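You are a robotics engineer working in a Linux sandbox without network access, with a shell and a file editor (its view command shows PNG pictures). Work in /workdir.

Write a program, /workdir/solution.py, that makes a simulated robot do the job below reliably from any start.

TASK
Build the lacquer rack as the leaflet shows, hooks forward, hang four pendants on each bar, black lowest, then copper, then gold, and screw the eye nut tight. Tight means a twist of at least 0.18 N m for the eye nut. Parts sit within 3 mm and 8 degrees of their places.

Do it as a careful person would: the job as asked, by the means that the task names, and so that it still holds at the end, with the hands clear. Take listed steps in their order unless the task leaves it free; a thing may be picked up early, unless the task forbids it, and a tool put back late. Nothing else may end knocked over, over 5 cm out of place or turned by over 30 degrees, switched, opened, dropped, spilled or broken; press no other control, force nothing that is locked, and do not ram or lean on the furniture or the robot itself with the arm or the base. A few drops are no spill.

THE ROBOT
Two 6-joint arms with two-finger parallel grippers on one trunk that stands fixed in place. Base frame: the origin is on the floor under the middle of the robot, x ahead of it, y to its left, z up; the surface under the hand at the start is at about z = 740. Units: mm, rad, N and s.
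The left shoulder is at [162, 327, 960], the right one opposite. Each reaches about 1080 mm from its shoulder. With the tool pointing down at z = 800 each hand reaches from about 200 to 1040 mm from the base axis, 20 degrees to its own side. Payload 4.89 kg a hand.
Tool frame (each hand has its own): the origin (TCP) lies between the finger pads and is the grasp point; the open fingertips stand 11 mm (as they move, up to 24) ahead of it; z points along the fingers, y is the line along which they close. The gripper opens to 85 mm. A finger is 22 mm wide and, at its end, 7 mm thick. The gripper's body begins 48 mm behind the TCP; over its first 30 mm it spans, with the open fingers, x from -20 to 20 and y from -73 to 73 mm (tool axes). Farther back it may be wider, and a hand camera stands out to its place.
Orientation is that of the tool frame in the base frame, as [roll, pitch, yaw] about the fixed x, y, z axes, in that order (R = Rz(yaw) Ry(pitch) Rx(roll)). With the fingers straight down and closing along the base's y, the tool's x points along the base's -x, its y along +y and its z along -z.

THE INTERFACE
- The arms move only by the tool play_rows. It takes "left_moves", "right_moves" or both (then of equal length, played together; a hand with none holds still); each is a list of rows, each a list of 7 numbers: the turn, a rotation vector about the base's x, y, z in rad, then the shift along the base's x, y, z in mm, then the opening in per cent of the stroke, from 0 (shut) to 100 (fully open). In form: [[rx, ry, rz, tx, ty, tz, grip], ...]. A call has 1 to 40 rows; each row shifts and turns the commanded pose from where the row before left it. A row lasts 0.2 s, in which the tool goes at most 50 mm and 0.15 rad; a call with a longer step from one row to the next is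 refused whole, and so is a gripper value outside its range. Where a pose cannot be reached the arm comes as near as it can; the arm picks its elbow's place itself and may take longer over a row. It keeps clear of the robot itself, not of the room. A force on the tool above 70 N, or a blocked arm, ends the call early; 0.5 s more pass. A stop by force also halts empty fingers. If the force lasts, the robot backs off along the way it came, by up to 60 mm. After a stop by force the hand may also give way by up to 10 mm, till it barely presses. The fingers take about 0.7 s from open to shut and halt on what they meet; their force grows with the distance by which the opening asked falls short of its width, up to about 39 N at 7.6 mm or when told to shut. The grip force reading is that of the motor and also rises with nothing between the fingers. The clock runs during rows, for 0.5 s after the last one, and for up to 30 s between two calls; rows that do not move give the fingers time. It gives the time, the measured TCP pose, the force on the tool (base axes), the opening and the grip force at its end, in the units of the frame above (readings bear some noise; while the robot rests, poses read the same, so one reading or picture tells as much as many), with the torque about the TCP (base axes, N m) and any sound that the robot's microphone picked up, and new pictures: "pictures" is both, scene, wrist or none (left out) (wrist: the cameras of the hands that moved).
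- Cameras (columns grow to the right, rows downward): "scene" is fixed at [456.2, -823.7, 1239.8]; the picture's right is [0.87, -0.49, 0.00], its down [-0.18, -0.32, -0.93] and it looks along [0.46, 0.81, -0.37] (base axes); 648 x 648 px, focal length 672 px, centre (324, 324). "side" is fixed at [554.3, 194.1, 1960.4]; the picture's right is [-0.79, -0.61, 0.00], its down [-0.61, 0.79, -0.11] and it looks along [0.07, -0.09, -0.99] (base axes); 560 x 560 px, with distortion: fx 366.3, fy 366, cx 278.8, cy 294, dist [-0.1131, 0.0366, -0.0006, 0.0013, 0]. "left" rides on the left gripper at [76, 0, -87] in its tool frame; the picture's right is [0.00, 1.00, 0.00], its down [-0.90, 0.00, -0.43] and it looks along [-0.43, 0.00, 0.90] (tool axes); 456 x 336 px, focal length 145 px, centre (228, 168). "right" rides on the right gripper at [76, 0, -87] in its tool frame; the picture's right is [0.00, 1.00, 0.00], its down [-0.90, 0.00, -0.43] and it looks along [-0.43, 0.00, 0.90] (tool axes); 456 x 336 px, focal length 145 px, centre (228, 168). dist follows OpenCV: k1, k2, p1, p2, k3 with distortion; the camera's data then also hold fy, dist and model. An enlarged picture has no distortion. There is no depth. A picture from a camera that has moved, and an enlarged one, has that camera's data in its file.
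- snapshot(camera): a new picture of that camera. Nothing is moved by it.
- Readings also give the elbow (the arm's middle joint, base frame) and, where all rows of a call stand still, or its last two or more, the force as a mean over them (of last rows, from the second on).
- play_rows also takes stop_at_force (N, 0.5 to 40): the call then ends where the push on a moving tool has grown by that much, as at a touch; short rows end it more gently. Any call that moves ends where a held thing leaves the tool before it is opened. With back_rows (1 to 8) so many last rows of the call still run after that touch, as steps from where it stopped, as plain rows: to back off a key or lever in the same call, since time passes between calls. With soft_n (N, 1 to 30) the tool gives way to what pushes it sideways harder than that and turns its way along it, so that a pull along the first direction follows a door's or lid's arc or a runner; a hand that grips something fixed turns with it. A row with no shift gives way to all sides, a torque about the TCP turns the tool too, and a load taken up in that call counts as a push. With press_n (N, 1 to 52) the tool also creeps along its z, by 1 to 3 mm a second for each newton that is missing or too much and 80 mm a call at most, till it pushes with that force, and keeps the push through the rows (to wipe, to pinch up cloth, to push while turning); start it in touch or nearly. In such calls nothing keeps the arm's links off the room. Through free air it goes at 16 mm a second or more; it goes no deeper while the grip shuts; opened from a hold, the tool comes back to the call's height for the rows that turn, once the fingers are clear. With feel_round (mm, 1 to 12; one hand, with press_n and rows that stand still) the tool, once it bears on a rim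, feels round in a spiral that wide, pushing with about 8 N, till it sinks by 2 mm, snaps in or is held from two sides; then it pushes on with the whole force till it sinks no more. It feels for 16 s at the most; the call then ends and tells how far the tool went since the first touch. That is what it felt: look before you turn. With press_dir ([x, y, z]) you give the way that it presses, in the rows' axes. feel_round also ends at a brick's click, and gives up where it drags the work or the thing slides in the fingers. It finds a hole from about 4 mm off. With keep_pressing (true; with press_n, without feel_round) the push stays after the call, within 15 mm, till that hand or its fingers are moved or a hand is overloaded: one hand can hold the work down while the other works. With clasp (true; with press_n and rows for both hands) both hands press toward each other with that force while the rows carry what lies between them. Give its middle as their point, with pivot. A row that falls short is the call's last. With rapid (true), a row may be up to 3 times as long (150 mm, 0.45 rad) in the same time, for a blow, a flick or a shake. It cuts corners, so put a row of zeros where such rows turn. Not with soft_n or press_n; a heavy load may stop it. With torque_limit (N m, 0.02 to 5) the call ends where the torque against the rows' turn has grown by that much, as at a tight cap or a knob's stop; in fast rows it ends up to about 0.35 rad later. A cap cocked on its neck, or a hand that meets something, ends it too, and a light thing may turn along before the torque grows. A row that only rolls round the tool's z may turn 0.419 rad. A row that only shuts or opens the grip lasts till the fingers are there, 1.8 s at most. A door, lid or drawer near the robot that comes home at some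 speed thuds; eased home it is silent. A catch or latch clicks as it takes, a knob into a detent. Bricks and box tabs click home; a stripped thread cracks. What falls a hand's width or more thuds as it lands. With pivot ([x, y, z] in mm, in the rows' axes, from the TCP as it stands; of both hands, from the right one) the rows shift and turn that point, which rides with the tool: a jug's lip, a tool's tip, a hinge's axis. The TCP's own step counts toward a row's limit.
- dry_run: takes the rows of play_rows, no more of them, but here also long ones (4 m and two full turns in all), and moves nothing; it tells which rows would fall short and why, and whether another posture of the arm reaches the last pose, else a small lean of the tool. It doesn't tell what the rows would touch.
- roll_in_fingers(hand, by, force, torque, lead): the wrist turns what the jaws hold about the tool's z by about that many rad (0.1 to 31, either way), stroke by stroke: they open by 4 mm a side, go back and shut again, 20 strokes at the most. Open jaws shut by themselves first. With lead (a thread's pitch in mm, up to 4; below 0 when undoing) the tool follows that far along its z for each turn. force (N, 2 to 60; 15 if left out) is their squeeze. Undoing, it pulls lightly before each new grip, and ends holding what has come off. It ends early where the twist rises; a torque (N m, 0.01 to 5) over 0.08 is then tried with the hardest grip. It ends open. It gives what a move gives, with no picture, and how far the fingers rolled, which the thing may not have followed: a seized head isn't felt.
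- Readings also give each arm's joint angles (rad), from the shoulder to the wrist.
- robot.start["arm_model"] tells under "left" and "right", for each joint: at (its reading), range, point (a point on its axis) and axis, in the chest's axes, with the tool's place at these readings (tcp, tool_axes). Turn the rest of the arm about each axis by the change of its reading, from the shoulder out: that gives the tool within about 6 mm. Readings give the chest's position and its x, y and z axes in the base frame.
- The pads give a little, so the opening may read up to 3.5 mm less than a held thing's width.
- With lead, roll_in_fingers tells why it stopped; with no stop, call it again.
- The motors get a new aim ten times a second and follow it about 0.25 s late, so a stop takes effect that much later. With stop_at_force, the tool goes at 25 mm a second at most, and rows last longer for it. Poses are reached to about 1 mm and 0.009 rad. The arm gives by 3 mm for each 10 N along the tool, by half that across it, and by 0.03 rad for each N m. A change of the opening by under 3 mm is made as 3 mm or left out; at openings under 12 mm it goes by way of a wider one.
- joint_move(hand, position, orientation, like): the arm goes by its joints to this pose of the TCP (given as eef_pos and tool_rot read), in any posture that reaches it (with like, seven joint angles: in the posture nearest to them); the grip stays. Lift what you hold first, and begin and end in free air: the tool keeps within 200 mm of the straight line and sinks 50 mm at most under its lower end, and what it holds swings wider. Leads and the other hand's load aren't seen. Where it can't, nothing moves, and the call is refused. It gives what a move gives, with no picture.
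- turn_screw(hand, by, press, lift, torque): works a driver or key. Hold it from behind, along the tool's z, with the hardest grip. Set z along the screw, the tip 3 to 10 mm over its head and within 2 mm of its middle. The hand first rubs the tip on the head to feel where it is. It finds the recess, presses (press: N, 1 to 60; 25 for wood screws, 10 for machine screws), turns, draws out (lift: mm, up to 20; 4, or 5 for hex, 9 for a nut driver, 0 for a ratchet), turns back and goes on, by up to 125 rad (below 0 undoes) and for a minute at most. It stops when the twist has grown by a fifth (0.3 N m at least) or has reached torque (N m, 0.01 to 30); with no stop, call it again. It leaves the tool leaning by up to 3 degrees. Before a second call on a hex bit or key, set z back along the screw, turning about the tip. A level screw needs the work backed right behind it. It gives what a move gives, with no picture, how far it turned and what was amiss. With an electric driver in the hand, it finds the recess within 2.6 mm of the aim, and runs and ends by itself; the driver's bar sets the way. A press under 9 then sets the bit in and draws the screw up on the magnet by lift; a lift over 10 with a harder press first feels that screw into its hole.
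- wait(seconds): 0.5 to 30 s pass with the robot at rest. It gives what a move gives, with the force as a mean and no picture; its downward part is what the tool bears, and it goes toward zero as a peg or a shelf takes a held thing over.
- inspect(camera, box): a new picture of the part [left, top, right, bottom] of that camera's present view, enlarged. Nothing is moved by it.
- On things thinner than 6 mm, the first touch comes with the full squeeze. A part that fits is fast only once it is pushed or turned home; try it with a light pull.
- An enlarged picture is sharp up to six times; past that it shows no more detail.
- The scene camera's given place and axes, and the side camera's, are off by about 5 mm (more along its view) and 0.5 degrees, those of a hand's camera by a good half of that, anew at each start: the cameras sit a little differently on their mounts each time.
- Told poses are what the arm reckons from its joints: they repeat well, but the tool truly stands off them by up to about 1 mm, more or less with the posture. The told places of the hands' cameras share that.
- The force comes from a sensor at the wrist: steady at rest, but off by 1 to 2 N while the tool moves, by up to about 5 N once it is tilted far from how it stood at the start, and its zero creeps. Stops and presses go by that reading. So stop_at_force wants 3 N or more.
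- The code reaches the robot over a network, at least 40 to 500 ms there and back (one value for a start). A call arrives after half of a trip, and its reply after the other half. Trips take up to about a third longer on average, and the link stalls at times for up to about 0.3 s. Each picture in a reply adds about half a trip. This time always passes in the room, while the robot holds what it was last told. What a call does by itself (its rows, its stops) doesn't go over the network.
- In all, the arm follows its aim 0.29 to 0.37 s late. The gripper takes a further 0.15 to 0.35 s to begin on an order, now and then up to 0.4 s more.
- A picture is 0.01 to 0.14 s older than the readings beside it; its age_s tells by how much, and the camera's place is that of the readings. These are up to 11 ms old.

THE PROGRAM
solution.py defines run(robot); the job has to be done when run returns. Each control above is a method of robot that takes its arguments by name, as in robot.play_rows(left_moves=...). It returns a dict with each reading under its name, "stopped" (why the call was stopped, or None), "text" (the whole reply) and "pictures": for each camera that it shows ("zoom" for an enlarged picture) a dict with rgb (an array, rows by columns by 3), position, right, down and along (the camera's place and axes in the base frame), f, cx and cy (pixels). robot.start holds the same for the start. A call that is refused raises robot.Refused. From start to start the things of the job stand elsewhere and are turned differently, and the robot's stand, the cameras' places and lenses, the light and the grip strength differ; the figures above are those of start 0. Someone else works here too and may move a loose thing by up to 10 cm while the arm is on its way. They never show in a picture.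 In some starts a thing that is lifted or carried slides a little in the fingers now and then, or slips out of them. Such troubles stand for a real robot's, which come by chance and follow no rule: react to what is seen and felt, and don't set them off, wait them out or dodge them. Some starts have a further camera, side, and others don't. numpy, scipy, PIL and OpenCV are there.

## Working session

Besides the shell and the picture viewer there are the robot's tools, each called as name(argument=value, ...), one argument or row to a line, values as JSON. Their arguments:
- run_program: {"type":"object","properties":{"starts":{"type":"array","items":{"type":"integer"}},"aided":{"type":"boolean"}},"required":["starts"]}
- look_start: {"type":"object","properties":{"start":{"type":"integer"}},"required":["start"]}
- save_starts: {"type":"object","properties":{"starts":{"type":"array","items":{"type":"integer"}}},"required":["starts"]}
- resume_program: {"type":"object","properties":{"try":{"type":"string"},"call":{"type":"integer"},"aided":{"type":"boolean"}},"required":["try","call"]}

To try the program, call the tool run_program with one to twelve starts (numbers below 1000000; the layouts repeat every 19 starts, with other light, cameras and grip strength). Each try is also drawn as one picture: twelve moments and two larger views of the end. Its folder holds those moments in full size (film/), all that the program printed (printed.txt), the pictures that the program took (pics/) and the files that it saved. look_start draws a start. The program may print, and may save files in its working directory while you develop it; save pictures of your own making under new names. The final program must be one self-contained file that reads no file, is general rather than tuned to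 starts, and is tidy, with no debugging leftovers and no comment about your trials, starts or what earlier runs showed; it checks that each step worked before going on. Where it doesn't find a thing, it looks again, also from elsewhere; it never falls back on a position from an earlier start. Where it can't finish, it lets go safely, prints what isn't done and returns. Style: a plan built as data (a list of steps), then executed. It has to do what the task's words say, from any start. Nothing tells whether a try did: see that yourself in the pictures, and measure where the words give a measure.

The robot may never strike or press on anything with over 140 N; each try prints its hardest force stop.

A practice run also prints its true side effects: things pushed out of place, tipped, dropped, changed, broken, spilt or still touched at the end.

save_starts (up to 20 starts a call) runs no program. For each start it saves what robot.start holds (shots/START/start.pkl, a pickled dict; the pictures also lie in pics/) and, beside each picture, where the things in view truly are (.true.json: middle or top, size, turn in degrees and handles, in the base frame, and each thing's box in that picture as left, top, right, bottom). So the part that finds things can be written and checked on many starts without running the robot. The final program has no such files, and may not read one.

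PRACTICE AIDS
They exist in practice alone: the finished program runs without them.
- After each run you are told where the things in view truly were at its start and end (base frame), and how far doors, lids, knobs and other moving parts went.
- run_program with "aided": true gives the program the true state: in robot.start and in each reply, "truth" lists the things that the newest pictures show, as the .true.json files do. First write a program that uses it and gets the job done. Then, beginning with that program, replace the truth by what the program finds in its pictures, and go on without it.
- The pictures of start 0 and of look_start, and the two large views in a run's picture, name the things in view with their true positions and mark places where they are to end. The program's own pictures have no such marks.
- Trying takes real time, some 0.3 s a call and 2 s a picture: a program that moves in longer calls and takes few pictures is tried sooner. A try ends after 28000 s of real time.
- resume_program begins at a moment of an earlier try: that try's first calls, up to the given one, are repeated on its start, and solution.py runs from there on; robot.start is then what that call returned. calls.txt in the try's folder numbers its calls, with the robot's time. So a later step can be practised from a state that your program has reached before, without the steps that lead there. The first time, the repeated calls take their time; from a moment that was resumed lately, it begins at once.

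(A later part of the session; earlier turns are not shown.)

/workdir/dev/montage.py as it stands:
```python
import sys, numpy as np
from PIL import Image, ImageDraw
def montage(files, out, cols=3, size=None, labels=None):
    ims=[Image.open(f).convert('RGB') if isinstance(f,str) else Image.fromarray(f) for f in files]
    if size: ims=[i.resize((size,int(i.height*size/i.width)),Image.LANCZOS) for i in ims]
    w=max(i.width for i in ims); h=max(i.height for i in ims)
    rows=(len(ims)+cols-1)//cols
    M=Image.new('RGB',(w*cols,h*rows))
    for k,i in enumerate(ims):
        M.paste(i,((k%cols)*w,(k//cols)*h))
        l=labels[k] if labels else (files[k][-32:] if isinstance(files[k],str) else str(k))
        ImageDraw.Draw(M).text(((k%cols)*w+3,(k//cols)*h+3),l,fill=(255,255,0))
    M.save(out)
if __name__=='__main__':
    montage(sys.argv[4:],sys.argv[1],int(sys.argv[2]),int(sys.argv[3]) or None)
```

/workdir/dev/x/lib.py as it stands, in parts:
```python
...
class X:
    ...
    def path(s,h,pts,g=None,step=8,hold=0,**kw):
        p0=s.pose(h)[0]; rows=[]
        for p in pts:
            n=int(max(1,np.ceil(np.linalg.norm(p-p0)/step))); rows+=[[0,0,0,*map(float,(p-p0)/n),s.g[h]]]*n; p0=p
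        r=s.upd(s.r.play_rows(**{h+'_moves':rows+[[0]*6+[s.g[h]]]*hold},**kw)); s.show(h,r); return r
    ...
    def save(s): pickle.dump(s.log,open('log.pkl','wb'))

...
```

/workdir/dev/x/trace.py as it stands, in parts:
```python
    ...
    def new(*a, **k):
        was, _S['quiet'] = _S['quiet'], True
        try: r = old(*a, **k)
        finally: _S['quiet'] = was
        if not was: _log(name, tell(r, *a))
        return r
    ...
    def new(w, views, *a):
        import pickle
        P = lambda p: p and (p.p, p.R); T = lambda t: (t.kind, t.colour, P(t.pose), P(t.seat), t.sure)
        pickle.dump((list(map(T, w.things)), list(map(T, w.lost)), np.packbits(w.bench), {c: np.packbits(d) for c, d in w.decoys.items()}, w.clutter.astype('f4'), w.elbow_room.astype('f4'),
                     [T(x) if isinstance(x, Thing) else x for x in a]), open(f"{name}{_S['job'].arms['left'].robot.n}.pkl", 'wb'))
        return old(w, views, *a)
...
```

run_program(
  starts=[71,72,73,74,75,76,77,78,79,80,81,82],
)

```text
start 71: the program ran to its end; ended at 928 s after 337 calls; force stops 0; side effects: none; picture: runs/032_start71/film.png
truly, at the start (base frame, mm): rack foot middle [835.0, 36.0, 859.0], turned -74.0 degrees; spacer sleeve middle [947.0, 365.0, 767.0], turned -69.0 degrees; hook bar middle [701.0, 13.0, 748.0], turned -98.0 degrees; black fan pendant middle [755.0, 185.0, 770.0], turned -90.0 degrees; black fan pendant middle [791.0, -225.0, 770.0], turned -90.0 degrees; black fan pendant middle [863.0, 185.0, 770.0], turned -90.0 degrees; black fan pendant middle [899.0, -225.0, 770.0], turned -90.0 degrees; spacer sleeve middle [848.0, 253.0, 767.0], turned -75.0 degrees; hook bar middle [954.0, -35.0, 748.0], turned -89.0 degrees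; copper fan pendant middle [755.0, -225.0, 770.0], turned -90.0 degrees; copper fan pendant middle [827.0, 185.0, 770.0], turned -90.0 degrees; copper fan pendant middle [863.0, -225.0, 770.0], turned -90.0 degrees; copper fan pendant middle [935.0, 185.0, 770.0], turned -90.0 degrees; spacer sleeve middle [794.0, -130.0, 767.0], turned 76.0 degrees; hook bar middle [1024.0, -20.0, 748.0], turned -90.0 degrees; gold fan pendant middle [791.0, 185.0, 770.0], turned -90.0 degrees
truly, at the end (base frame, mm): rack foot middle [596.0, -29.0, 859.0], turned -74.0 degrees; spacer sleeve middle [620.0, -22.0, 923.0], turned 143.0 degrees; hook bar middle [609.0, -26.0, 958.0], turned -74.0 degrees; black fan pendant middle [591.0, 8.0, 800.0], turned -73.0 degrees; black fan pendant middle [613.0, -64.0, 800.0], turned -73.0 degrees; black fan pendant middle [570.0, 80.0, 800.0], turned -73.0 degrees; black fan pendant middle [634.0, -136.0, 800.0], turned -73.0 degrees; spacer sleeve middle [620.0, -22.0, 853.0], turned 151.0 degrees; hook bar middle [609.0, -26.0, 818.0], turned -73.0 degrees; copper fan pendant middle [613.0, -64.0, 870.0], turned -73.0 degrees; copper fan pendant middle [591.0, 9.0, 870.0], turned -73.0 degrees; copper fan pendant middle [635.0, -136.0, 870.0], turned -73.0 degrees; copper fan pendant middle [569.0, 80.0, 870.0], turned -73.0 degrees; spacer sleeve middle [620.0, -23.0, 783.0], turned -178.0 degrees; hook bar middle [609.0, -26.0, 888.0], turned -73.0 degrees; gold fan pendant middle [591.0, 9.0, 939.0], turned -74.0 degrees
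The rack is built.
[337 calls, wall 1278 s, cpu 77 s, 281 MB]

start 72: the program ran to its end; ended at 890 s after 342 calls; force stops 0; side effects: none; picture: runs/032_start72/film.png
truly, at the start (base frame, mm): rack foot middle [721.0, -82.0, 859.0], turned -92.0 degrees; spacer sleeve middle [733.0, 36.0, 767.0], turned -18.0 degrees; hook bar middle [526.0, -107.0, 748.0], turned -129.0 degrees; black fan pendant middle [655.0, 135.0, 770.0], turned -90.0 degrees; black fan pendant middle [691.0, -275.0, 770.0], turned -90.0 degrees; black fan pendant middle [763.0, 135.0, 770.0], turned -90.0 degrees; black fan pendant middle [799.0, -275.0, 770.0], turned -90.0 degrees; spacer sleeve middle [813.0, 221.0, 767.0], turned 101.0 degrees; hook bar middle [828.0, -34.0, 748.0], turned -89.0 degrees; copper fan pendant middle [655.0, -275.0, 770.0], turned -90.0 degrees; copper fan pendant middle [727.0, 135.0, 770.0], turned -90.0 degrees; copper fan pendant middle [763.0, -275.0, 770.0], turned -90.0 degrees; copper fan pendant middle [835.0, 135.0, 770.0], turned -90.0 degrees; spacer sleeve middle [915.0, -223.0, 767.0], turned 175.0 degrees; hook bar middle [891.0, -16.0, 748.0], turned -90.0 degrees; gold fan pendant middle [691.0, 135.0, 770.0], turned -90.0 degrees
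truly, at the end (base frame, mm): rack foot middle [497.0, -70.0, 859.0], turned -92.0 degrees; spacer sleeve middle [522.0, -70.0, 783.0], turned -110.0 degrees; hook bar middle [510.0, -70.0, 888.0], turned -92.0 degrees; black fan pendant middle [504.0, -32.0, 800.0], turned -92.0 degrees; black fan pendant middle [501.0, -107.0, 800.0], turned -92.0 degrees; black fan pendant middle [506.0, 42.0, 800.0], turned -92.0 degrees; black fan pendant middle [499.0, -183.0, 800.0], turned -92.0 degrees; spacer sleeve middle [521.0, -71.0, 853.0], turned 10.0 degrees; hook bar middle [510.0, -71.0, 818.0], turned -92.0 degrees; copper fan pendant middle [501.0, -108.0, 870.0], turned -92.0 degrees; copper fan pendant middle [504.0, -32.0, 870.0], turned -92.0 degrees; copper fan pendant middle [498.0, -182.0, 870.0], turned -92.0 degrees; copper fan pendant middle [507.0, 43.0, 869.0], turned -92.0 degrees; spacer sleeve middle [522.0, -71.0, 923.0], turned -97.0 degrees; hook bar middle [511.0, -70.0, 958.0], turned -92.0 degrees; gold fan pendant middle [504.0, -32.0, 939.0], turned -92.0 degrees
The rack is built.
[342 calls, wall 1284 s, cpu 87 s, 281 MB]

start 73: the program ran to its end; ended at 991 s after 367 calls; force stops 0; side effects: none; picture: runs/032_start73/film.png
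truly, at the start (base frame, mm): rack foot middle [708.0, -14.0, 859.0], turned -95.0 degrees; spacer sleeve middle [612.0, 93.0, 767.0], turned 48.0 degrees; hook bar middle [497.0, -55.0, 748.0], turned 149.0 degrees; black fan pendant middle [605.0, 185.0, 770.0], turned -90.0 degrees; black fan pendant middle [641.0, -225.0, 770.0], turned -90.0 degrees; black fan pendant middle [713.0, 185.0, 770.0], turned -90.0 degrees; black fan pendant middle [749.0, -225.0, 770.0], turned -90.0 degrees; spacer sleeve middle [739.0, 303.0, 767.0], turned 142.0 degrees; hook bar middle [811.0, -20.0, 748.0], turned -90.0 degrees; copper fan pendant middle [605.0, -225.0, 770.0], turned -90.0 degrees; copper fan pendant middle [677.0, 185.0, 770.0], turned -90.0 degrees; copper fan pendant middle [713.0, -225.0, 770.0], turned -90.0 degrees; copper fan pendant middle [785.0, 185.0, 770.0], turned -90.0 degrees; spacer sleeve middle [694.0, -164.0, 767.0], turned -28.0 degrees; hook bar middle [874.0, -20.0, 748.0], turned -90.0 degrees; gold fan pendant middle [641.0, 185.0, 770.0], turned -90.0 degrees
truly, at the end (base frame, mm): rack foot middle [476.0, -16.0, 859.0], turned -95.0 degrees; spacer sleeve middle [501.0, -19.0, 783.0], turned -48.0 degrees; hook bar middle [490.0, -18.0, 958.0], turned -95.0 degrees; black fan pendant middle [486.0, 20.0, 800.0], turned -95.0 degrees; black fan pendant middle [479.0, -54.0, 800.0], turned -95.0 degrees; black fan pendant middle [493.0, 95.0, 800.0], turned -95.0 degrees; black fan pendant middle [472.0, -129.0, 800.0], turned -95.0 degrees; spacer sleeve middle [502.0, -19.0, 923.0], turned -133.0 degrees; hook bar middle [490.0, -18.0, 888.0], turned -96.0 degrees; copper fan pendant middle [479.0, -55.0, 869.0], turned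 -96.0 degrees; copper fan pendant middle [486.0, 21.0, 870.0], turned -96.0 degrees; copper fan pendant middle [471.0, -129.0, 869.0], turned -96.0 degrees; copper fan pendant middle [494.0, 96.0, 870.0], turned -96.0 degrees; spacer sleeve middle [501.0, -19.0, 853.0], turned 161.0 degrees; hook bar middle [490.0, -18.0, 818.0], turned -95.0 degrees; gold fan pendant middle [486.0, 20.0, 940.0], turned -95.0 degrees
clear the foot's way: the fingers missed the bar
The rack is built.
[367 calls, wall 1325 s, cpu 112 s, 300 MB]

start 74: the program ran to its end; ended at 1032 s after 333 calls; force stops 0; side effects: none; picture: runs/032_start74/film.png
truly, at the start (base frame, mm): rack foot middle [782.0, 71.0, 859.0], turned -86.0 degrees; spacer sleeve middle [824.0, 214.0, 767.0], turned 116.0 degrees; hook bar middle [613.0, 110.0, 748.0], turned -102.0 degrees; black fan pendant middle [705.0, 285.0, 770.0], turned -90.0 degrees; black fan pendant middle [741.0, -125.0, 770.0], turned -90.0 degrees; black fan pendant middle [813.0, 285.0, 770.0], turned -90.0 degrees; black fan pendant middle [849.0, -125.0, 770.0], turned -90.0 degrees; spacer sleeve middle [655.0, 378.0, 767.0], turned 94.0 degrees; hook bar middle [897.0, 108.0, 748.0], turned -91.0 degrees; copper fan pendant middle [705.0, -125.0, 770.0], turned -90.0 degrees; copper fan pendant middle [777.0, 285.0, 770.0], turned -90.0 degrees; copper fan pendant middle [813.0, -125.0, 770.0], turned -90.0 degrees; copper fan pendant middle [885.0, 285.0, 770.0], turned -90.0 degrees; spacer sleeve middle [963.0, -151.0, 767.0], turned -120.0 degrees; hook bar middle [974.0, 80.0, 748.0], turned -90.0 degrees; gold fan pendant middle [741.0, 285.0, 770.0], turned -90.0 degrees
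truly, at the end (base frame, mm): rack foot middle [547.0, 75.0, 859.0], turned -86.0 degrees; spacer sleeve middle [572.0, 77.0, 783.0], turned -45.0 degrees; hook bar middle [560.0, 76.0, 818.0], turned -86.0 degrees; black fan pendant middle [550.0, 113.0, 800.0], turned -86.0 degrees; black fan pendant middle [555.0, 38.0, 800.0], turned -86.0 degrees; black fan pendant middle [544.0, 188.0, 800.0], turned -86.0 degrees; black fan pendant middle [561.0, -36.0, 800.0], turned -86.0 degrees; spacer sleeve middle [572.0, 77.0, 853.0], turned -24.0 degrees; hook bar middle [560.0, 76.0, 888.0], turned -86.0 degrees; copper fan pendant middle [555.0, 39.0, 870.0], turned -86.0 degrees; copper fan pendant middle [550.0, 114.0, 870.0], turned -86.0 degrees; copper fan pendant middle [560.0, -36.0, 870.0], turned -86.0 degrees; copper fan pendant middle [545.0, 188.0, 870.0], turned -86.0 degrees; spacer sleeve middle [571.0, 77.0, 923.0], turned -27.0 degrees; hook bar middle [560.0, 76.0, 958.0], turned -86.0 degrees; gold fan pendant middle [550.0, 113.0, 939.0], turned -86.0 degrees
The rack is built.
[333 calls, wall 1365 s, cpu 87 s, 281 MB]

start 75: the program ran to its end; ended at 934 s after 323 calls; force stops 0; side effects: none; picture: runs/032_start75/film.png
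truly, at the start (base frame, mm): rack foot middle [733.0, 76.0, 859.0], turned -84.0 degrees; spacer sleeve middle [935.0, 361.0, 767.0], turned 13.0 degrees; hook bar middle [536.0, 45.0, 748.0], turned -105.0 degrees; black fan pendant middle [655.0, 235.0, 770.0], turned -90.0 degrees; black fan pendant middle [691.0, -175.0, 770.0], turned -90.0 degrees; black fan pendant middle [763.0, 235.0, 770.0], turned -90.0 degrees; black fan pendant middle [799.0, -175.0, 770.0], turned -90.0 degrees; spacer sleeve middle [857.0, -43.0, 767.0], turned -143.0 degrees; hook bar middle [728.0, 349.0, 748.0], turned -12.0 degrees; copper fan pendant middle [655.0, -175.0, 770.0], turned -90.0 degrees; copper fan pendant middle [727.0, 235.0, 770.0], turned -90.0 degrees; copper fan pendant middle [763.0, -175.0, 770.0], turned -90.0 degrees; copper fan pendant middle [835.0, 235.0, 770.0], turned -90.0 degrees; spacer sleeve middle [787.0, -82.0, 767.0], turned 132.0 degrees; hook bar middle [924.0, 30.0, 748.0], turned -90.0 degrees; gold fan pendant middle [691.0, 235.0, 770.0], turned -90.0 degrees
truly, at the end (base frame, mm): rack foot middle [498.0, 28.0, 859.0], turned -84.0 degrees; spacer sleeve middle [522.0, 31.0, 923.0], turned -116.0 degrees; hook bar middle [511.0, 29.0, 888.0], turned -84.0 degrees; black fan pendant middle [499.0, 66.0, 800.0], turned -84.0 degrees; black fan pendant middle [508.0, -9.0, 800.0], turned -84.0 degrees; black fan pendant middle [492.0, 139.0, 800.0], turned -84.0 degrees; black fan pendant middle [516.0, -84.0, 800.0], turned -84.0 degrees; spacer sleeve middle [522.0, 31.0, 853.0], turned 133.0 degrees; hook bar middle [511.0, 29.0, 958.0], turned -84.0 degrees; copper fan pendant middle [508.0, -10.0, 870.0], turned -84.0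 degrees; copper fan pendant middle [499.0, 65.0, 870.0], turned -84.0 degrees; copper fan pendant middle [516.0, -84.0, 870.0], turned -84.0 degrees; copper fan pendant middle [491.0, 140.0, 870.0], turned -84.0 degrees; spacer sleeve middle [523.0, 30.0, 783.0], turned -132.0 degrees; hook bar middle [511.0, 29.0, 818.0], turned -84.0 degrees; gold fan pendant middle [500.0, 66.0, 939.0], turned -84.0 degrees
The rack is built.
[323 calls, wall 1218 s, cpu 66 s, 279 MB]

start 76: the program ran to its end; ended at 1150 s after 432 calls; force stops 0; side effects: none; picture: runs/032_start76/film.png
truly, at the start (base frame, mm): rack foot middle [852.0, -2.0, 859.0], turned -95.0 degrees; spacer sleeve middle [750.0, 42.0, 767.0], turned -110.0 degrees; hook bar middle [634.0, 40.0, 748.0], turned -61.0 degrees; black fan pendant middle [755.0, 185.0, 770.0], turned -90.0 degrees; black fan pendant middle [791.0, -225.0, 770.0], turned -90.0 degrees; black fan pendant middle [863.0, 185.0, 770.0], turned -90.0 degrees; black fan pendant middle [899.0, -225.0, 770.0], turned -90.0 degrees; spacer sleeve middle [928.0, 324.0, 767.0], turned -149.0 degrees; hook bar middle [962.0, -11.0, 748.0], turned -90.0 degrees; copper fan pendant middle [755.0, -225.0, 770.0], turned -90.0 degrees; copper fan pendant middle [827.0, 185.0, 770.0], turned -90.0 degrees; copper fan pendant middle [863.0, -225.0, 770.0], turned -90.0 degrees; copper fan pendant middle [935.0, 185.0, 770.0], turned -90.0 degrees; spacer sleeve middle [645.0, -109.0, 767.0], turned -8.0 degrees; hook bar middle [1024.0, -20.0, 748.0], turned -90.0 degrees; gold fan pendant middle [791.0, 185.0, 770.0], turned -90.0 degrees
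truly, at the end (base frame, mm): rack foot middle [595.0, -19.0, 859.0], turned -96.0 degrees; spacer sleeve middle [620.0, -21.0, 853.0], turned -112.0 degrees; hook bar middle [609.0, -20.0, 888.0], turned -97.0 degrees; black fan pendant middle [605.0, 18.0, 800.0], turned -96.0 degrees; black fan pendant middle [597.0, -57.0, 800.0], turned -96.0 degrees; black fan pendant middle [613.0, 93.0, 800.0], turned -96.0 degrees; black fan pendant middle [589.0, -132.0, 800.0], turned -96.0 degrees; spacer sleeve middle [621.0, -21.0, 923.0], turned 100.0 degrees; hook bar middle [609.0, -20.0, 958.0], turned -96.0 degrees; copper fan pendant middle [588.0, -132.0, 869.0], turned -97.0 degrees; copper fan pendant middle [606.0, 19.0, 870.0], turned -97.0 degrees; copper fan pendant middle [597.0, -56.0, 870.0], turned -97.0 degrees; copper fan pendant middle [615.0, 93.0, 870.0], turned -97.0 degrees; spacer sleeve middle [620.0, -22.0, 783.0], turned 71.0 degrees; hook bar middle [609.0, -20.0, 818.0], turned -96.0 degrees; gold fan pendant middle [605.0, 18.0, 940.0], turned -96.0 degrees
copper pendant 2: stopped in row 5 (right hand): the held thing left the tool; the commanded pose is now the measured one
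The rack is built.
[432 calls, wall 1415 s, cpu 109 s, 296 MB]

start 77: the program ran to its end; ended at 1017 s after 342 calls; force stops 0; side effects: none; picture: runs/032_start77/film.png
truly, at the start (base frame, mm): rack foot middle [802.0, -78.0, 859.0], turned -87.0 degrees; spacer sleeve middle [664.0, 66.0, 767.0], turned 180.0 degrees; hook bar middle [633.0, -156.0, 748.0], turned -99.0 degrees; black fan pendant middle [705.0, 85.0, 770.0], turned -90.0 degrees; black fan pendant middle [741.0, -325.0, 770.0], turned -90.0 degrees; black fan pendant middle [813.0, 85.0, 770.0], turned -90.0 degrees; black fan pendant middle [849.0, -325.0, 770.0], turned -90.0 degrees; spacer sleeve middle [685.0, 169.0, 767.0], turned 82.0 degrees; hook bar middle [903.0, -150.0, 748.0], turned -89.0 degrees; copper fan pendant middle [705.0, -325.0, 770.0], turned -90.0 degrees; copper fan pendant middle [777.0, 85.0, 770.0], turned -90.0 degrees; copper fan pendant middle [813.0, -325.0, 770.0], turned -90.0 degrees; copper fan pendant middle [885.0, 85.0, 770.0], turned -90.0 degrees; spacer sleeve middle [1002.0, -386.0, 767.0], turned -94.0 degrees; hook bar middle [974.0, -120.0, 748.0], turned -90.0 degrees; gold fan pendant middle [741.0, 85.0, 770.0], turned -90.0 degrees
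truly, at the end (base frame, mm): rack foot middle [544.0, -123.0, 859.0], turned -87.0 degrees; spacer sleeve middle [569.0, -122.0, 853.0], turned 93.0 degrees; hook bar middle [558.0, -122.0, 888.0], turned -87.0 degrees; black fan pendant middle [549.0, -85.0, 800.0], turned -87.0 degrees; black fan pendant middle [552.0, -159.0, 800.0], turned -87.0 degrees; black fan pendant middle [545.0, -10.0, 800.0], turned -87.0 degrees; black fan pendant middle [555.0, -234.0, 800.0], turned -87.0 degrees; spacer sleeve middle [569.0, -122.0, 923.0], turned -6.0 degrees; hook bar middle [558.0, -122.0, 958.0], turned -87.0 degrees; copper fan pendant middle [552.0, -160.0, 870.0], turned -87.0 degrees; copper fan pendant middle [548.0, -84.0, 870.0], turned -87.0 degrees; copper fan pendant middle [556.0, -235.0, 870.0], turned -87.0 degrees; copper fan pendant middle [545.0, -10.0, 870.0], turned -87.0 degrees; spacer sleeve middle [569.0, -122.0, 783.0], turned -2.0 degrees; hook bar middle [558.0, -122.0, 818.0], turned -87.0 degrees; gold fan pendant middle [549.0, -84.0, 939.0], turned -87.0 degrees
The rack is built.
[342 calls, wall 1282 s, cpu 86 s, 281 MB]

start 78: the program ran to its end; ended at 1269 s after 447 calls; force stops 0; side effects: none; picture: runs/032_start78/film.png
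truly, at the start (base frame, mm): rack foot middle [683.0, -138.0, 859.0], turned -60.0 degrees; spacer sleeve middle [896.0, 228.0, 767.0], turned -107.0 degrees; hook bar middle [523.0, 64.0, 748.0], turned -78.0 degrees; black fan pendant middle [605.0, 85.0, 770.0], turned -90.0 degrees; black fan pendant middle [641.0, -325.0, 770.0], turned -90.0 degrees; black fan pendant middle [713.0, 85.0, 770.0], turned -90.0 degrees; black fan pendant middle [749.0, -325.0, 770.0], turned -90.0 degrees; spacer sleeve middle [726.0, -5.0, 767.0], turned -18.0 degrees; hook bar middle [812.0, -135.0, 748.0], turned -89.0 degrees; copper fan pendant middle [605.0, -325.0, 770.0], turned -90.0 degrees; copper fan pendant middle [677.0, 85.0, 770.0], turned -90.0 degrees; copper fan pendant middle [713.0, -325.0, 770.0], turned -90.0 degrees; copper fan pendant middle [785.0, 85.0, 770.0], turned -90.0 degrees; spacer sleeve middle [529.0, -198.0, 767.0], turned -45.0 degrees; hook bar middle [874.0, -120.0, 748.0], turned -90.0 degrees; gold fan pendant middle [641.0, 85.0, 770.0], turned -90.0 degrees
truly, at the end (base frame, mm): rack foot middle [474.0, -129.0, 859.0], turned -60.0 degrees; spacer sleeve middle [496.0, -117.0, 923.0], turned 134.0 degrees; hook bar middle [486.0, -122.0, 888.0], turned -60.0 degrees; black fan pendant middle [460.0, -94.0, 800.0], turned -59.0 degrees; black fan pendant middle [422.0, -29.0, 800.0], turned -59.0 degrees; black fan pendant middle [498.0, -159.0, 800.0], turned -59.0 degrees; black fan pendant middle [537.0, -224.0, 800.0], turned -59.0 degrees; spacer sleeve middle [495.0, -116.0, 853.0], turned -136.0 degrees; hook bar middle [486.0, -122.0, 958.0], turned -60.0 degrees; copper fan pendant middle [498.0, -159.0, 870.0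], turned -60.0 degrees; copper fan pendant middle [460.0, -94.0, 870.0], turned -60.0 degrees; copper fan pendant middle [536.0, -224.0, 870.0], turned -60.0 degrees; copper fan pendant middle [422.0, -29.0, 870.0], turned -60.0 degrees; spacer sleeve middle [495.0, -116.0, 783.0], turned -15.0 degrees; hook bar middle [486.0, -122.0, 818.0], turned -59.0 degrees; gold fan pendant middle [460.0, -93.0, 939.0], turned -60.0 degrees
lay the far parts within reach: stopped in row 4 (right hand): the held thing left the tool; the commanded pose is now the measured one
lay the far parts within reach: stopped in row 3 (right hand): the held thing left the tool; the commanded pose is now the measured one
The rack is built.
[447 calls, wall 1514 s, cpu 143 s, 303 MB]

start 79: the program ran to its end; ended at 1028 s after 334 calls; force stops 0; side effects: none; picture: runs/032_start79/film.png
truly, at the start (base frame, mm): rack foot middle [766.0, -77.0, 859.0], turned 74.0 degrees; spacer sleeve middle [948.0, 92.0, 767.0], turned 44.0 degrees; hook bar middle [594.0, -20.0, 748.0], turned 100.0 degrees; black fan pendant middle [705.0, 85.0, 770.0], turned -90.0 degrees; black fan pendant middle [741.0, -325.0, 770.0], turned -90.0 degrees; black fan pendant middle [813.0, 85.0, 770.0], turned -90.0 degrees; black fan pendant middle [849.0, -325.0, 770.0], turned -90.0 degrees; spacer sleeve middle [853.0, 163.0, 767.0], turned 177.0 degrees; hook bar middle [900.0, -150.0, 748.0], turned -93.0 degrees; copper fan pendant middle [705.0, -325.0, 770.0], turned -90.0 degrees; copper fan pendant middle [777.0, 85.0, 770.0], turned -90.0 degrees; copper fan pendant middle [813.0, -325.0, 770.0], turned -90.0 degrees; copper fan pendant middle [885.0, 85.0, 770.0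], turned -90.0 degrees; spacer sleeve middle [825.0, -198.0, 767.0], turned 90.0 degrees; hook bar middle [974.0, -120.0, 748.0], turned -90.0 degrees; gold fan pendant middle [741.0, 85.0, 770.0], turned -90.0 degrees
truly, at the end (base frame, mm): rack foot middle [554.0, -126.0, 859.0], turned 74.0 degrees; spacer sleeve middle [530.0, -120.0, 923.0], turned -62.0 degrees; hook bar middle [541.0, -123.0, 888.0], turned 74.0 degrees; black fan pendant middle [559.0, -88.0, 800.0], turned -106.0 degrees; black fan pendant middle [538.0, -161.0, 800.0], turned 74.0 degrees; black fan pendant middle [580.0, -16.0, 800.0], turned 74.0 degrees; black fan pendant middle [517.0, -233.0, 800.0], turned -106.0 degrees; spacer sleeve middle [530.0, -120.0, 853.0], turned 72.0 degrees; hook bar middle [541.0, -122.0, 958.0], turned 74.0 degrees; copper fan pendant middle [538.0, -161.0, 870.0], turned 74.0 degrees; copper fan pendant middle [517.0, -233.0, 870.0], turned 74.0 degrees; copper fan pendant middle [559.0, -88.0, 870.0], turned 74.0 degrees; copper fan pendant middle [580.0, -16.0, 870.0], turned 74.0 degrees; spacer sleeve middle [530.0, -120.0, 783.0], turned 164.0 degrees; hook bar middle [541.0, -122.0, 818.0], turned 74.0 degrees; gold fan pendant middle [579.0, -16.0, 939.0], turned -106.0 degrees
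The rack is built.
[334 calls, wall 1304 s, cpu 84 s, 282 MB]

start 80: the program ran to its end; ended at 1258 s after 495 calls; force stops 0; side effects: none; picture: runs/032_start80/film.png
truly, at the start (base frame, mm): rack foot middle [784.0, 26.0, 859.0], turned -95.0 degrees; spacer sleeve middle [800.0, 311.0, 767.0], turned 162.0 degrees; hook bar middle [587.0, 8.0, 748.0], turned -137.0 degrees; black fan pendant middle [705.0, 235.0, 770.0], turned -90.0 degrees; black fan pendant middle [741.0, -175.0, 770.0], turned -90.0 degrees; black fan pendant middle [813.0, 235.0, 770.0], turned -90.0 degrees; black fan pendant middle [849.0, -175.0, 770.0], turned -90.0 degrees; spacer sleeve middle [677.0, 313.0, 767.0], turned -154.0 degrees; hook bar middle [891.0, 46.0, 748.0], turned 94.0 degrees; copper fan pendant middle [705.0, -175.0, 770.0], turned -90.0 degrees; copper fan pendant middle [777.0, 235.0, 770.0], turned -90.0 degrees; copper fan pendant middle [813.0, -175.0, 770.0], turned -90.0 degrees; copper fan pendant middle [885.0, 235.0, 770.0], turned -90.0 degrees; spacer sleeve middle [838.0, -233.0, 767.0], turned -2.0 degrees; hook bar middle [967.0, 43.0, 748.0], turned -89.0 degrees; gold fan pendant middle [741.0, 235.0, 770.0], turned -90.0 degrees
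truly, at the end (base frame, mm): rack foot middle [545.0, 29.0, 859.0], turned -94.0 degrees; spacer sleeve middle [570.0, 26.0, 853.0], turned -111.0 degrees; hook bar middle [559.0, 27.0, 888.0], turned -94.0 degrees; black fan pendant middle [554.0, 66.0, 800.0], turned -95.0 degrees; black fan pendant middle [548.0, -9.0, 800.0], turned -95.0 degrees; black fan pendant middle [560.0, 141.0, 800.0], turned -95.0 degrees; black fan pendant middle [542.0, -84.0, 800.0], turned 85.0 degrees; spacer sleeve middle [570.0, 27.0, 783.0], turned 111.0 degrees; hook bar middle [559.0, 27.0, 958.0], turned -94.0 degrees; copper fan pendant middle [554.0, 65.0, 870.0], turned -94.0 degrees; copper fan pendant middle [543.0, -84.0, 870.0], turned 86.0 degrees; copper fan pendant middle [548.0, -10.0, 870.0], turned -94.0 degrees; copper fan pendant middle [559.0, 140.0, 870.0], turned -94.0 degrees; spacer sleeve middle [570.0, 27.0, 923.0], turned 173.0 degrees; hook bar middle [559.0, 28.0, 818.0], turned -95.0 degrees; gold fan pendant middle [554.0, 65.0, 939.0], turned -94.0 degrees
copper pendant 1: stopped in row 13 (left hand): the held thing left the tool; the commanded pose is now the measured one
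clear the foot's way: stopped in row 1 (left hand): the held thing left the tool; the commanded pose is now the measured one
copper pendant 4: stopped in row 6 (right hand): the held thing left the tool; the commanded pose is now the measured one
The rack is built.
[495 calls, wall 1459 s, cpu 151 s, 305 MB]

start 81: the program ran to its end; ended at 984 s after 331 calls; force stops 0; side effects: none; picture: runs/032_start81/film.png
truly, at the start (base frame, mm): rack foot middle [755.0, 30.0, 859.0], turned -90.0 degrees; spacer sleeve middle [760.0, 154.0, 767.0], turned -113.0 degrees; hook bar middle [563.0, 74.0, 748.0], turned -54.0 degrees; black fan pendant middle [655.0, 235.0, 770.0], turned -90.0 degrees; black fan pendant middle [691.0, -175.0, 770.0], turned -90.0 degrees; black fan pendant middle [763.0, 235.0, 770.0], turned -90.0 degrees; black fan pendant middle [799.0, -175.0, 770.0], turned -90.0 degrees; spacer sleeve middle [794.0, 331.0, 767.0], turned -136.0 degrees; hook bar middle [861.0, 30.0, 748.0], turned -90.0 degrees; copper fan pendant middle [655.0, -175.0, 770.0], turned -90.0 degrees; copper fan pendant middle [727.0, 235.0, 770.0], turned -90.0 degrees; copper fan pendant middle [763.0, -175.0, 770.0], turned -90.0 degrees; copper fan pendant middle [835.0, 235.0, 770.0], turned -90.0 degrees; spacer sleeve middle [699.0, -103.0, 767.0], turned 139.0 degrees; hook bar middle [924.0, 30.0, 748.0], turned -90.0 degrees; gold fan pendant middle [691.0, 235.0, 770.0], turned -90.0 degrees
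truly, at the end (base frame, mm): rack foot middle [498.0, 31.0, 859.0], turned -90.0 degrees; spacer sleeve middle [523.0, 30.0, 853.0], turned 142.0 degrees; hook bar middle [512.0, 31.0, 888.0], turned -90.0 degrees; black fan pendant middle [504.0, 68.0, 800.0], turned -90.0 degrees; black fan pendant middle [504.0, -7.0, 800.0], turned -90.0 degrees; black fan pendant middle [505.0, 144.0, 800.0], turned -90.0 degrees; black fan pendant middle [503.0, -81.0, 800.0], turned -90.0 degrees; spacer sleeve middle [523.0, 31.0, 923.0], turned -46.0 degrees; hook bar middle [512.0, 31.0, 958.0], turned -90.0 degrees; copper fan pendant middle [504.0, -7.0, 870.0], turned -90.0 degrees; copper fan pendant middle [504.0, 69.0, 870.0], turned -90.0 degrees; copper fan pendant middle [503.0, -82.0, 870.0], turned -90.0 degrees; copper fan pendant middle [504.0, 144.0, 869.0], turned -90.0 degrees; spacer sleeve middle [523.0, 30.0, 783.0], turned -27.0 degrees; hook bar middle [512.0, 31.0, 818.0], turned -90.0 degrees; gold fan pendant middle [504.0, 68.0, 939.0], turned -90.0 degrees
The rack is built.
[331 calls, wall 1283 s, cpu 89 s, 280 MB]

start 82: the program ran to its end; ended at 1094 s after 403 calls; force stops 0; side effects: none; picture: runs/032_start82/film.png
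truly, at the start (base frame, mm): rack foot middle [786.0, 146.0, 859.0], turned 66.0 degrees; spacer sleeve middle [828.0, 429.0, 767.0], turned -118.0 degrees; hook bar middle [621.0, 96.0, 748.0], turned -100.0 degrees; black fan pendant middle [705.0, 285.0, 770.0], turned -90.0 degrees; black fan pendant middle [741.0, -125.0, 770.0], turned -90.0 degrees; black fan pendant middle [813.0, 285.0, 770.0], turned -90.0 degrees; black fan pendant middle [849.0, -125.0, 770.0], turned -90.0 degrees; spacer sleeve middle [661.0, 347.0, 767.0], turned 22.0 degrees; hook bar middle [911.0, 76.0, 748.0], turned -88.0 degrees; copper fan pendant middle [705.0, -125.0, 770.0], turned -90.0 degrees; copper fan pendant middle [777.0, 285.0, 770.0], turned -90.0 degrees; copper fan pendant middle [813.0, -125.0, 770.0], turned -90.0 degrees; copper fan pendant middle [885.0, 285.0, 770.0], turned -90.0 degrees; spacer sleeve middle [1020.0, -185.0, 767.0], turned 138.0 degrees; hook bar middle [974.0, 80.0, 748.0], turned -90.0 degrees; gold fan pendant middle [741.0, 285.0, 770.0], turned -90.0 degrees
truly, at the end (base frame, mm): rack foot middle [542.0, 94.0, 859.0], turned 80.0 degrees; spacer sleeve middle [517.0, 98.0, 853.0], turned -83.0 degrees; hook bar middle [528.0, 96.0, 888.0], turned 80.0 degrees; black fan pendant middle [543.0, 132.0, 800.0], turned -100.0 degrees; black fan pendant middle [530.0, 57.0, 800.0], turned 80.0 degrees; black fan pendant middle [556.0, 206.0, 800.0], turned -100.0 degrees; black fan pendant middle [517.0, -16.0, 800.0], turned 80.0 degrees; spacer sleeve middle [517.0, 98.0, 783.0], turned -89.0 degrees; hook bar middle [528.0, 96.0, 958.0], turned 80.0 degrees; copper fan pendant middle [530.0, 57.0, 870.0], turned 80.0 degrees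; copper fan pendant middle [517.0, -16.0, 870.0], turned -100.0 degrees; copper fan pendant middle [543.0, 131.0, 870.0], turned 80.0 degrees; copper fan pendant middle [556.0, 206.0, 870.0], turned -100.0 degrees; spacer sleeve middle [517.0, 98.0, 923.0], turned -143.0 degrees; hook bar middle [528.0, 96.0, 818.0], turned 80.0 degrees; gold fan pendant middle [543.0, 132.0, 939.0], turned -100.0 degrees
slide the foot within reach: stopped in row 21 (left hand): the held thing left the tool; the commanded pose is now the measured one
slide the foot within reach: stopped in row 21 (left hand): the held thing left the tool; the commanded pose is now the measured one
The rack is built.
[403 calls, wall 1360 s, cpu 91 s, 303 MB]
```

View /workdir/runs/032_start82/film.png

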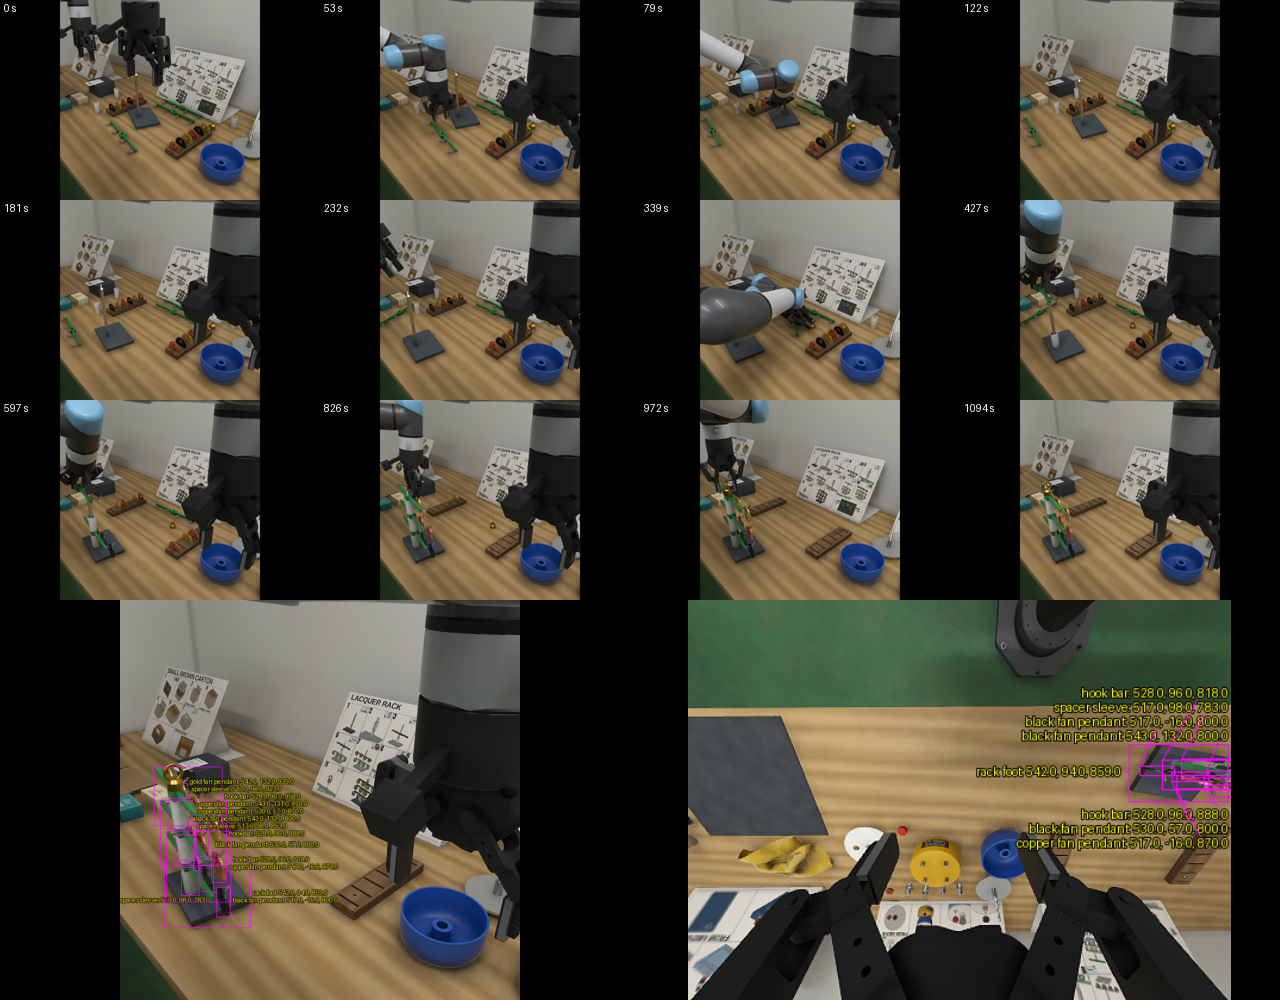

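```bash
cd /workdir && ls runs/032_start82 | head -30; ls runs/032_start82/film; cat dev/ov.py; cat dev/tf.sh
```

```text
calls.txt
film
film.png
identify149.pkl
identify164.pkl
pics
printed.txt
rec.pkl
solution.py
trace.txt
00_0s.png
01_53s.png
02_79s.png
03_122s.png
04_181s.png
05_232s.png
06_339s.png
07_427s.png
08_597s.png
09_826s.png
10_972s.png
11_1094s.png
"""ov(run, call, [(kind, pose)...]) -> picture of a look with outlines"""
exec(open('/workdir/dev/common.py').read())
@functools.lru_cache(None)
def runinfo(run):
    P=recs.pics(run); M={}; Q={}
    for p in P:
        if p['cam'] in HANDS and p['zoom'] and abs(p['f']-290)<8 and p['state'][p['cam']+'_finger_gap']>80 and Q.get(p['cam'],0)<.75:
            m,q=calibrate_mount(p)
            if q>Q.get(p['cam'],0): M[p['cam']],Q[p['cam']]=m,q
    V={}
    for p in P:
        if p['cam'] in HANDS and p['zoom']:
            h=p['cam']; T=tpose(p['state'],h); v=View(p,T@M[h],T,p['state'][h+'_finger_gap']); v.name=h; v.raw=p['rgb']; v.truth=p['state'].get('truth'); V[p['call']]=v
    S=[v for c,v in V.items() if c<25 and 225<v.focal<240]
    for h in HANDS:
        b=bench_colour([v for v in S if v.name==h])
        for v in V.values():
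            if v.name==h: v.bench=b
    return V
def callview(run,n):
    """n as in trace.txt (refused calls aren't counted there)"""
    return runinfo(run)[n]
def lying_nut(x,y,yaw): return Pose((x,y,756.5),turn(Z,yaw+180)@turn(Y,108.6))
def show(ims,cols,size=None,names=None): montage(ims,'/workdir/dev/v/m1.png',cols,size,names)
def grey(m): return np.repeat((m*255).astype('u1')[...,None],3,2)
def dumped(run,name,n):
    """the world and arguments as they were at identify/suspects call n"""
    T,L,b,d,c,e,a=pickle.load(open(f'/workdir/runs/{run}/{name}{n}.pkl','rb')); w=World()
    U=lambda m: np.unpackbits(m)[:BENCH[...,0].size].reshape(BENCH.shape[:2])>0
    mk=lambda t: Thing(t[0],t[1],Pose(*t[2]),t[3] and Pose(*t[3]),t[4])
    w.things,w.lost,w.bench,w.decoys,w.clutter,w.elbow_room=list(map(mk,T)),list(map(mk,L)),U(b),{k:U(m) for k,m in d.items()},c.astype(float),e.astype(float)
    return w,[mk(x) if isinstance(x,tuple) else x for x in a]
def last_views(run,n,k):
    V=runinfo(run); return [V[c] for c in sorted(V) if c<=n][-k:]
def tell(t): return f"{t.name} {t.middle.round(1)} up{t.pose.R[2].round(2)}"
# dev/tf.sh RUN: the trace, filtered
grep -Ev "play l [0-9]+ \{\} .* gap 85|fit see_seated|fit measure_rack|follow_foot|search_fallen" runs/$1/trace.txt | sed -e 's/stopped in row \([0-9]*\) ([a-z]* hand): /ROW\1 /; s/; the commanded.*//; s/the force on the tool changed by as much as was asked.*/touch/; s/    play/ p/'
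```

```bash
cd /workdir && export OMP_NUM_THREADS=1 OPENBLAS_NUM_THREADS=1; ls runs/032_start82/pics | tail -6; tail -8 runs/032_start82/calls.txt | cut -c1-250; grep -h "roll_in" runs/032_start82/calls.txt | cut -c1-400; ls dev/v | head -50; grep -n "def montage" -A14 dev/common.py
```

```text
438_zoom.json
438_zoom.png
450_zoom.json
450_zoom.png
453_zoom.json
453_zoom.png
396 1077.0 s play_rows
397 1080.6 s play_rows
398 1083.5 s play_rows
399 1083.7 s inspect
400 1086.7 s play_rows
401 1090.0 s play_rows
402 1090.1 s inspect
403 1093.9 s play_rows
392 971.9 s roll_in_fingers
393 1036.6 s roll_in_fingers
394 1074.1 s roll_in_fingers
m1.png
m2.png
m3.png
```

```bash
cd /workdir && cat > dev/ends.py <<'E'
"""python3 dev/ends.py RUNPREFIX : the last two zoom pictures (the check of the rack) of each try, as a montage"""
import sys, glob, os
from PIL import Image, ImageDraw
runs = sorted(glob.glob(f'/workdir/runs/{sys.argv[1]}_start*'), key=lambda r: int(r.split('start')[1]))
if len(sys.argv) > 2: runs = runs[int(sys.argv[2]):int(sys.argv[3])]
W, H = 420, 310
m = Image.new('RGB', (4 * W, H * ((len(runs) + 1) // 2)))
for i, r in enumerate(runs):
    for j, p in enumerate(sorted(glob.glob(r + '/pics/*_zoom.png'), key=lambda p: int(os.path.basename(p).split('_')[0]))[-2:]):
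        im = Image.open(p).convert('RGB').resize((W, H), Image.LANCZOS).rotate(180)
        ImageDraw.Draw(im).text((4, 4), r.split('/')[-1], fill=(255, 0, 255))
        m.paste(im, ((2 * (i % 2) + j) * W, (i // 2) * H))
m.save('/workdir/dev/v/m1.png')
E
python3 dev/ends.py 032 0 6; cp dev/v/m1.png dev/v/m2.png; python3 dev/ends.py 032 6 12; for r in runs/032_*; do echo $r $(grep -h -i "twist" $r/trace.txt | cut -c1-220); done
```

```text
runs/032_start71 [328 908s] roll r 0 {'by': 31, 'lead': 1, 'torqu': 0.28, 'force': 20} (620.5,-22.5,998.0) F (0.9,0.4,0.3) gap 39.2 the twist at the wrist rose to the torque asked for
runs/032_start72 [333 873s] roll r 0 {'by': 31, 'lead': 1, 'torqu': 0.28, 'force': 20} (521.8,-70.8,997.6) F (-1.9,-0.1,-1.0) gap 38.7 the twist at the wrist rose to the torque asked for
runs/032_start73 [358 973s] roll r 0 {'by': 31, 'lead': 1, 'torqu': 0.28, 'force': 20} (501.3,-18.5,997.7) F (0.3,0.4,0.0) gap 39.2 the twist at the wrist rose to the torque asked for
runs/032_start74 [324 1010s] roll r 0 {'by': 31, 'lead': 1, 'torqu': 0.28, 'force': 20} (572.3,76.4,993.4) F (-0.6,0.6,0.8) gap 38.9 the twist at the wrist rose to the torque asked for
runs/032_start75 [314 915s] roll r 0 {'by': 31, 'lead': 1, 'torqu': 0.28, 'force': 20} (522.4,30.3,994.3) F (0.0,0.4,-0.3) gap 38.8 the twist at the wrist rose to the torque asked for
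runs/032_start76 [423 1131s] roll r 0 {'by': 31, 'lead': 1, 'torqu': 0.28, 'force': 20} (620.2,-21.5,996.5) F (0.3,-0.1,0.5) gap 39.2 the twist at the wrist rose to the torque asked for
runs/032_start77 [333 997s] roll r 0 {'by': 31, 'lead': 1, 'torqu': 0.28, 'force': 20} (568.8,-121.3,995.5) F (-0.4,0.6,-0.2) gap 38.8 the twist at the wrist rose to the torque asked for
runs/032_start78 [438 1248s] roll r 0 {'by': 31, 'lead': 1, 'torqu': 0.28, 'force': 20} (495.0,-116.5,995.2) F (0.9,0.3,0.4) gap 39.2 the twist at the wrist rose to the torque asked for
runs/032_start79 [325 1008s] roll r 0 {'by': 31, 'lead': 1, 'torqu': 0.28, 'force': 20} (530.6,-119.6,996.6) F (-0.8,0.0,0.4) gap 38.7 the twist at the wrist rose to the torque asked for
runs/032_start80 [486 1240s] roll r 0 {'by': 31, 'lead': 1, 'torqu': 0.28, 'force': 20} (570.2,26.8,995.8) F (0.3,0.2,-0.9) gap 39.2 the twist at the wrist rose to the torque asked for
runs/032_start81 [322 964s] roll r 0 {'by': 31, 'lead': 1, 'torqu': 0.28, 'force': 20} (523.6,29.8,996.9) F (1.3,-0.7,-1.5) gap 39.1 the twist at the wrist rose to the torque asked for
runs/032_start82 [394 1074s] roll r 0 {'by': 31, 'lead': 1, 'torqu': 0.28, 'force': 20} (517.8,98.4,996.7) F (-0.7,0.3,0.1) gap 39.2 the twist at the wrist rose to the torque asked for
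```

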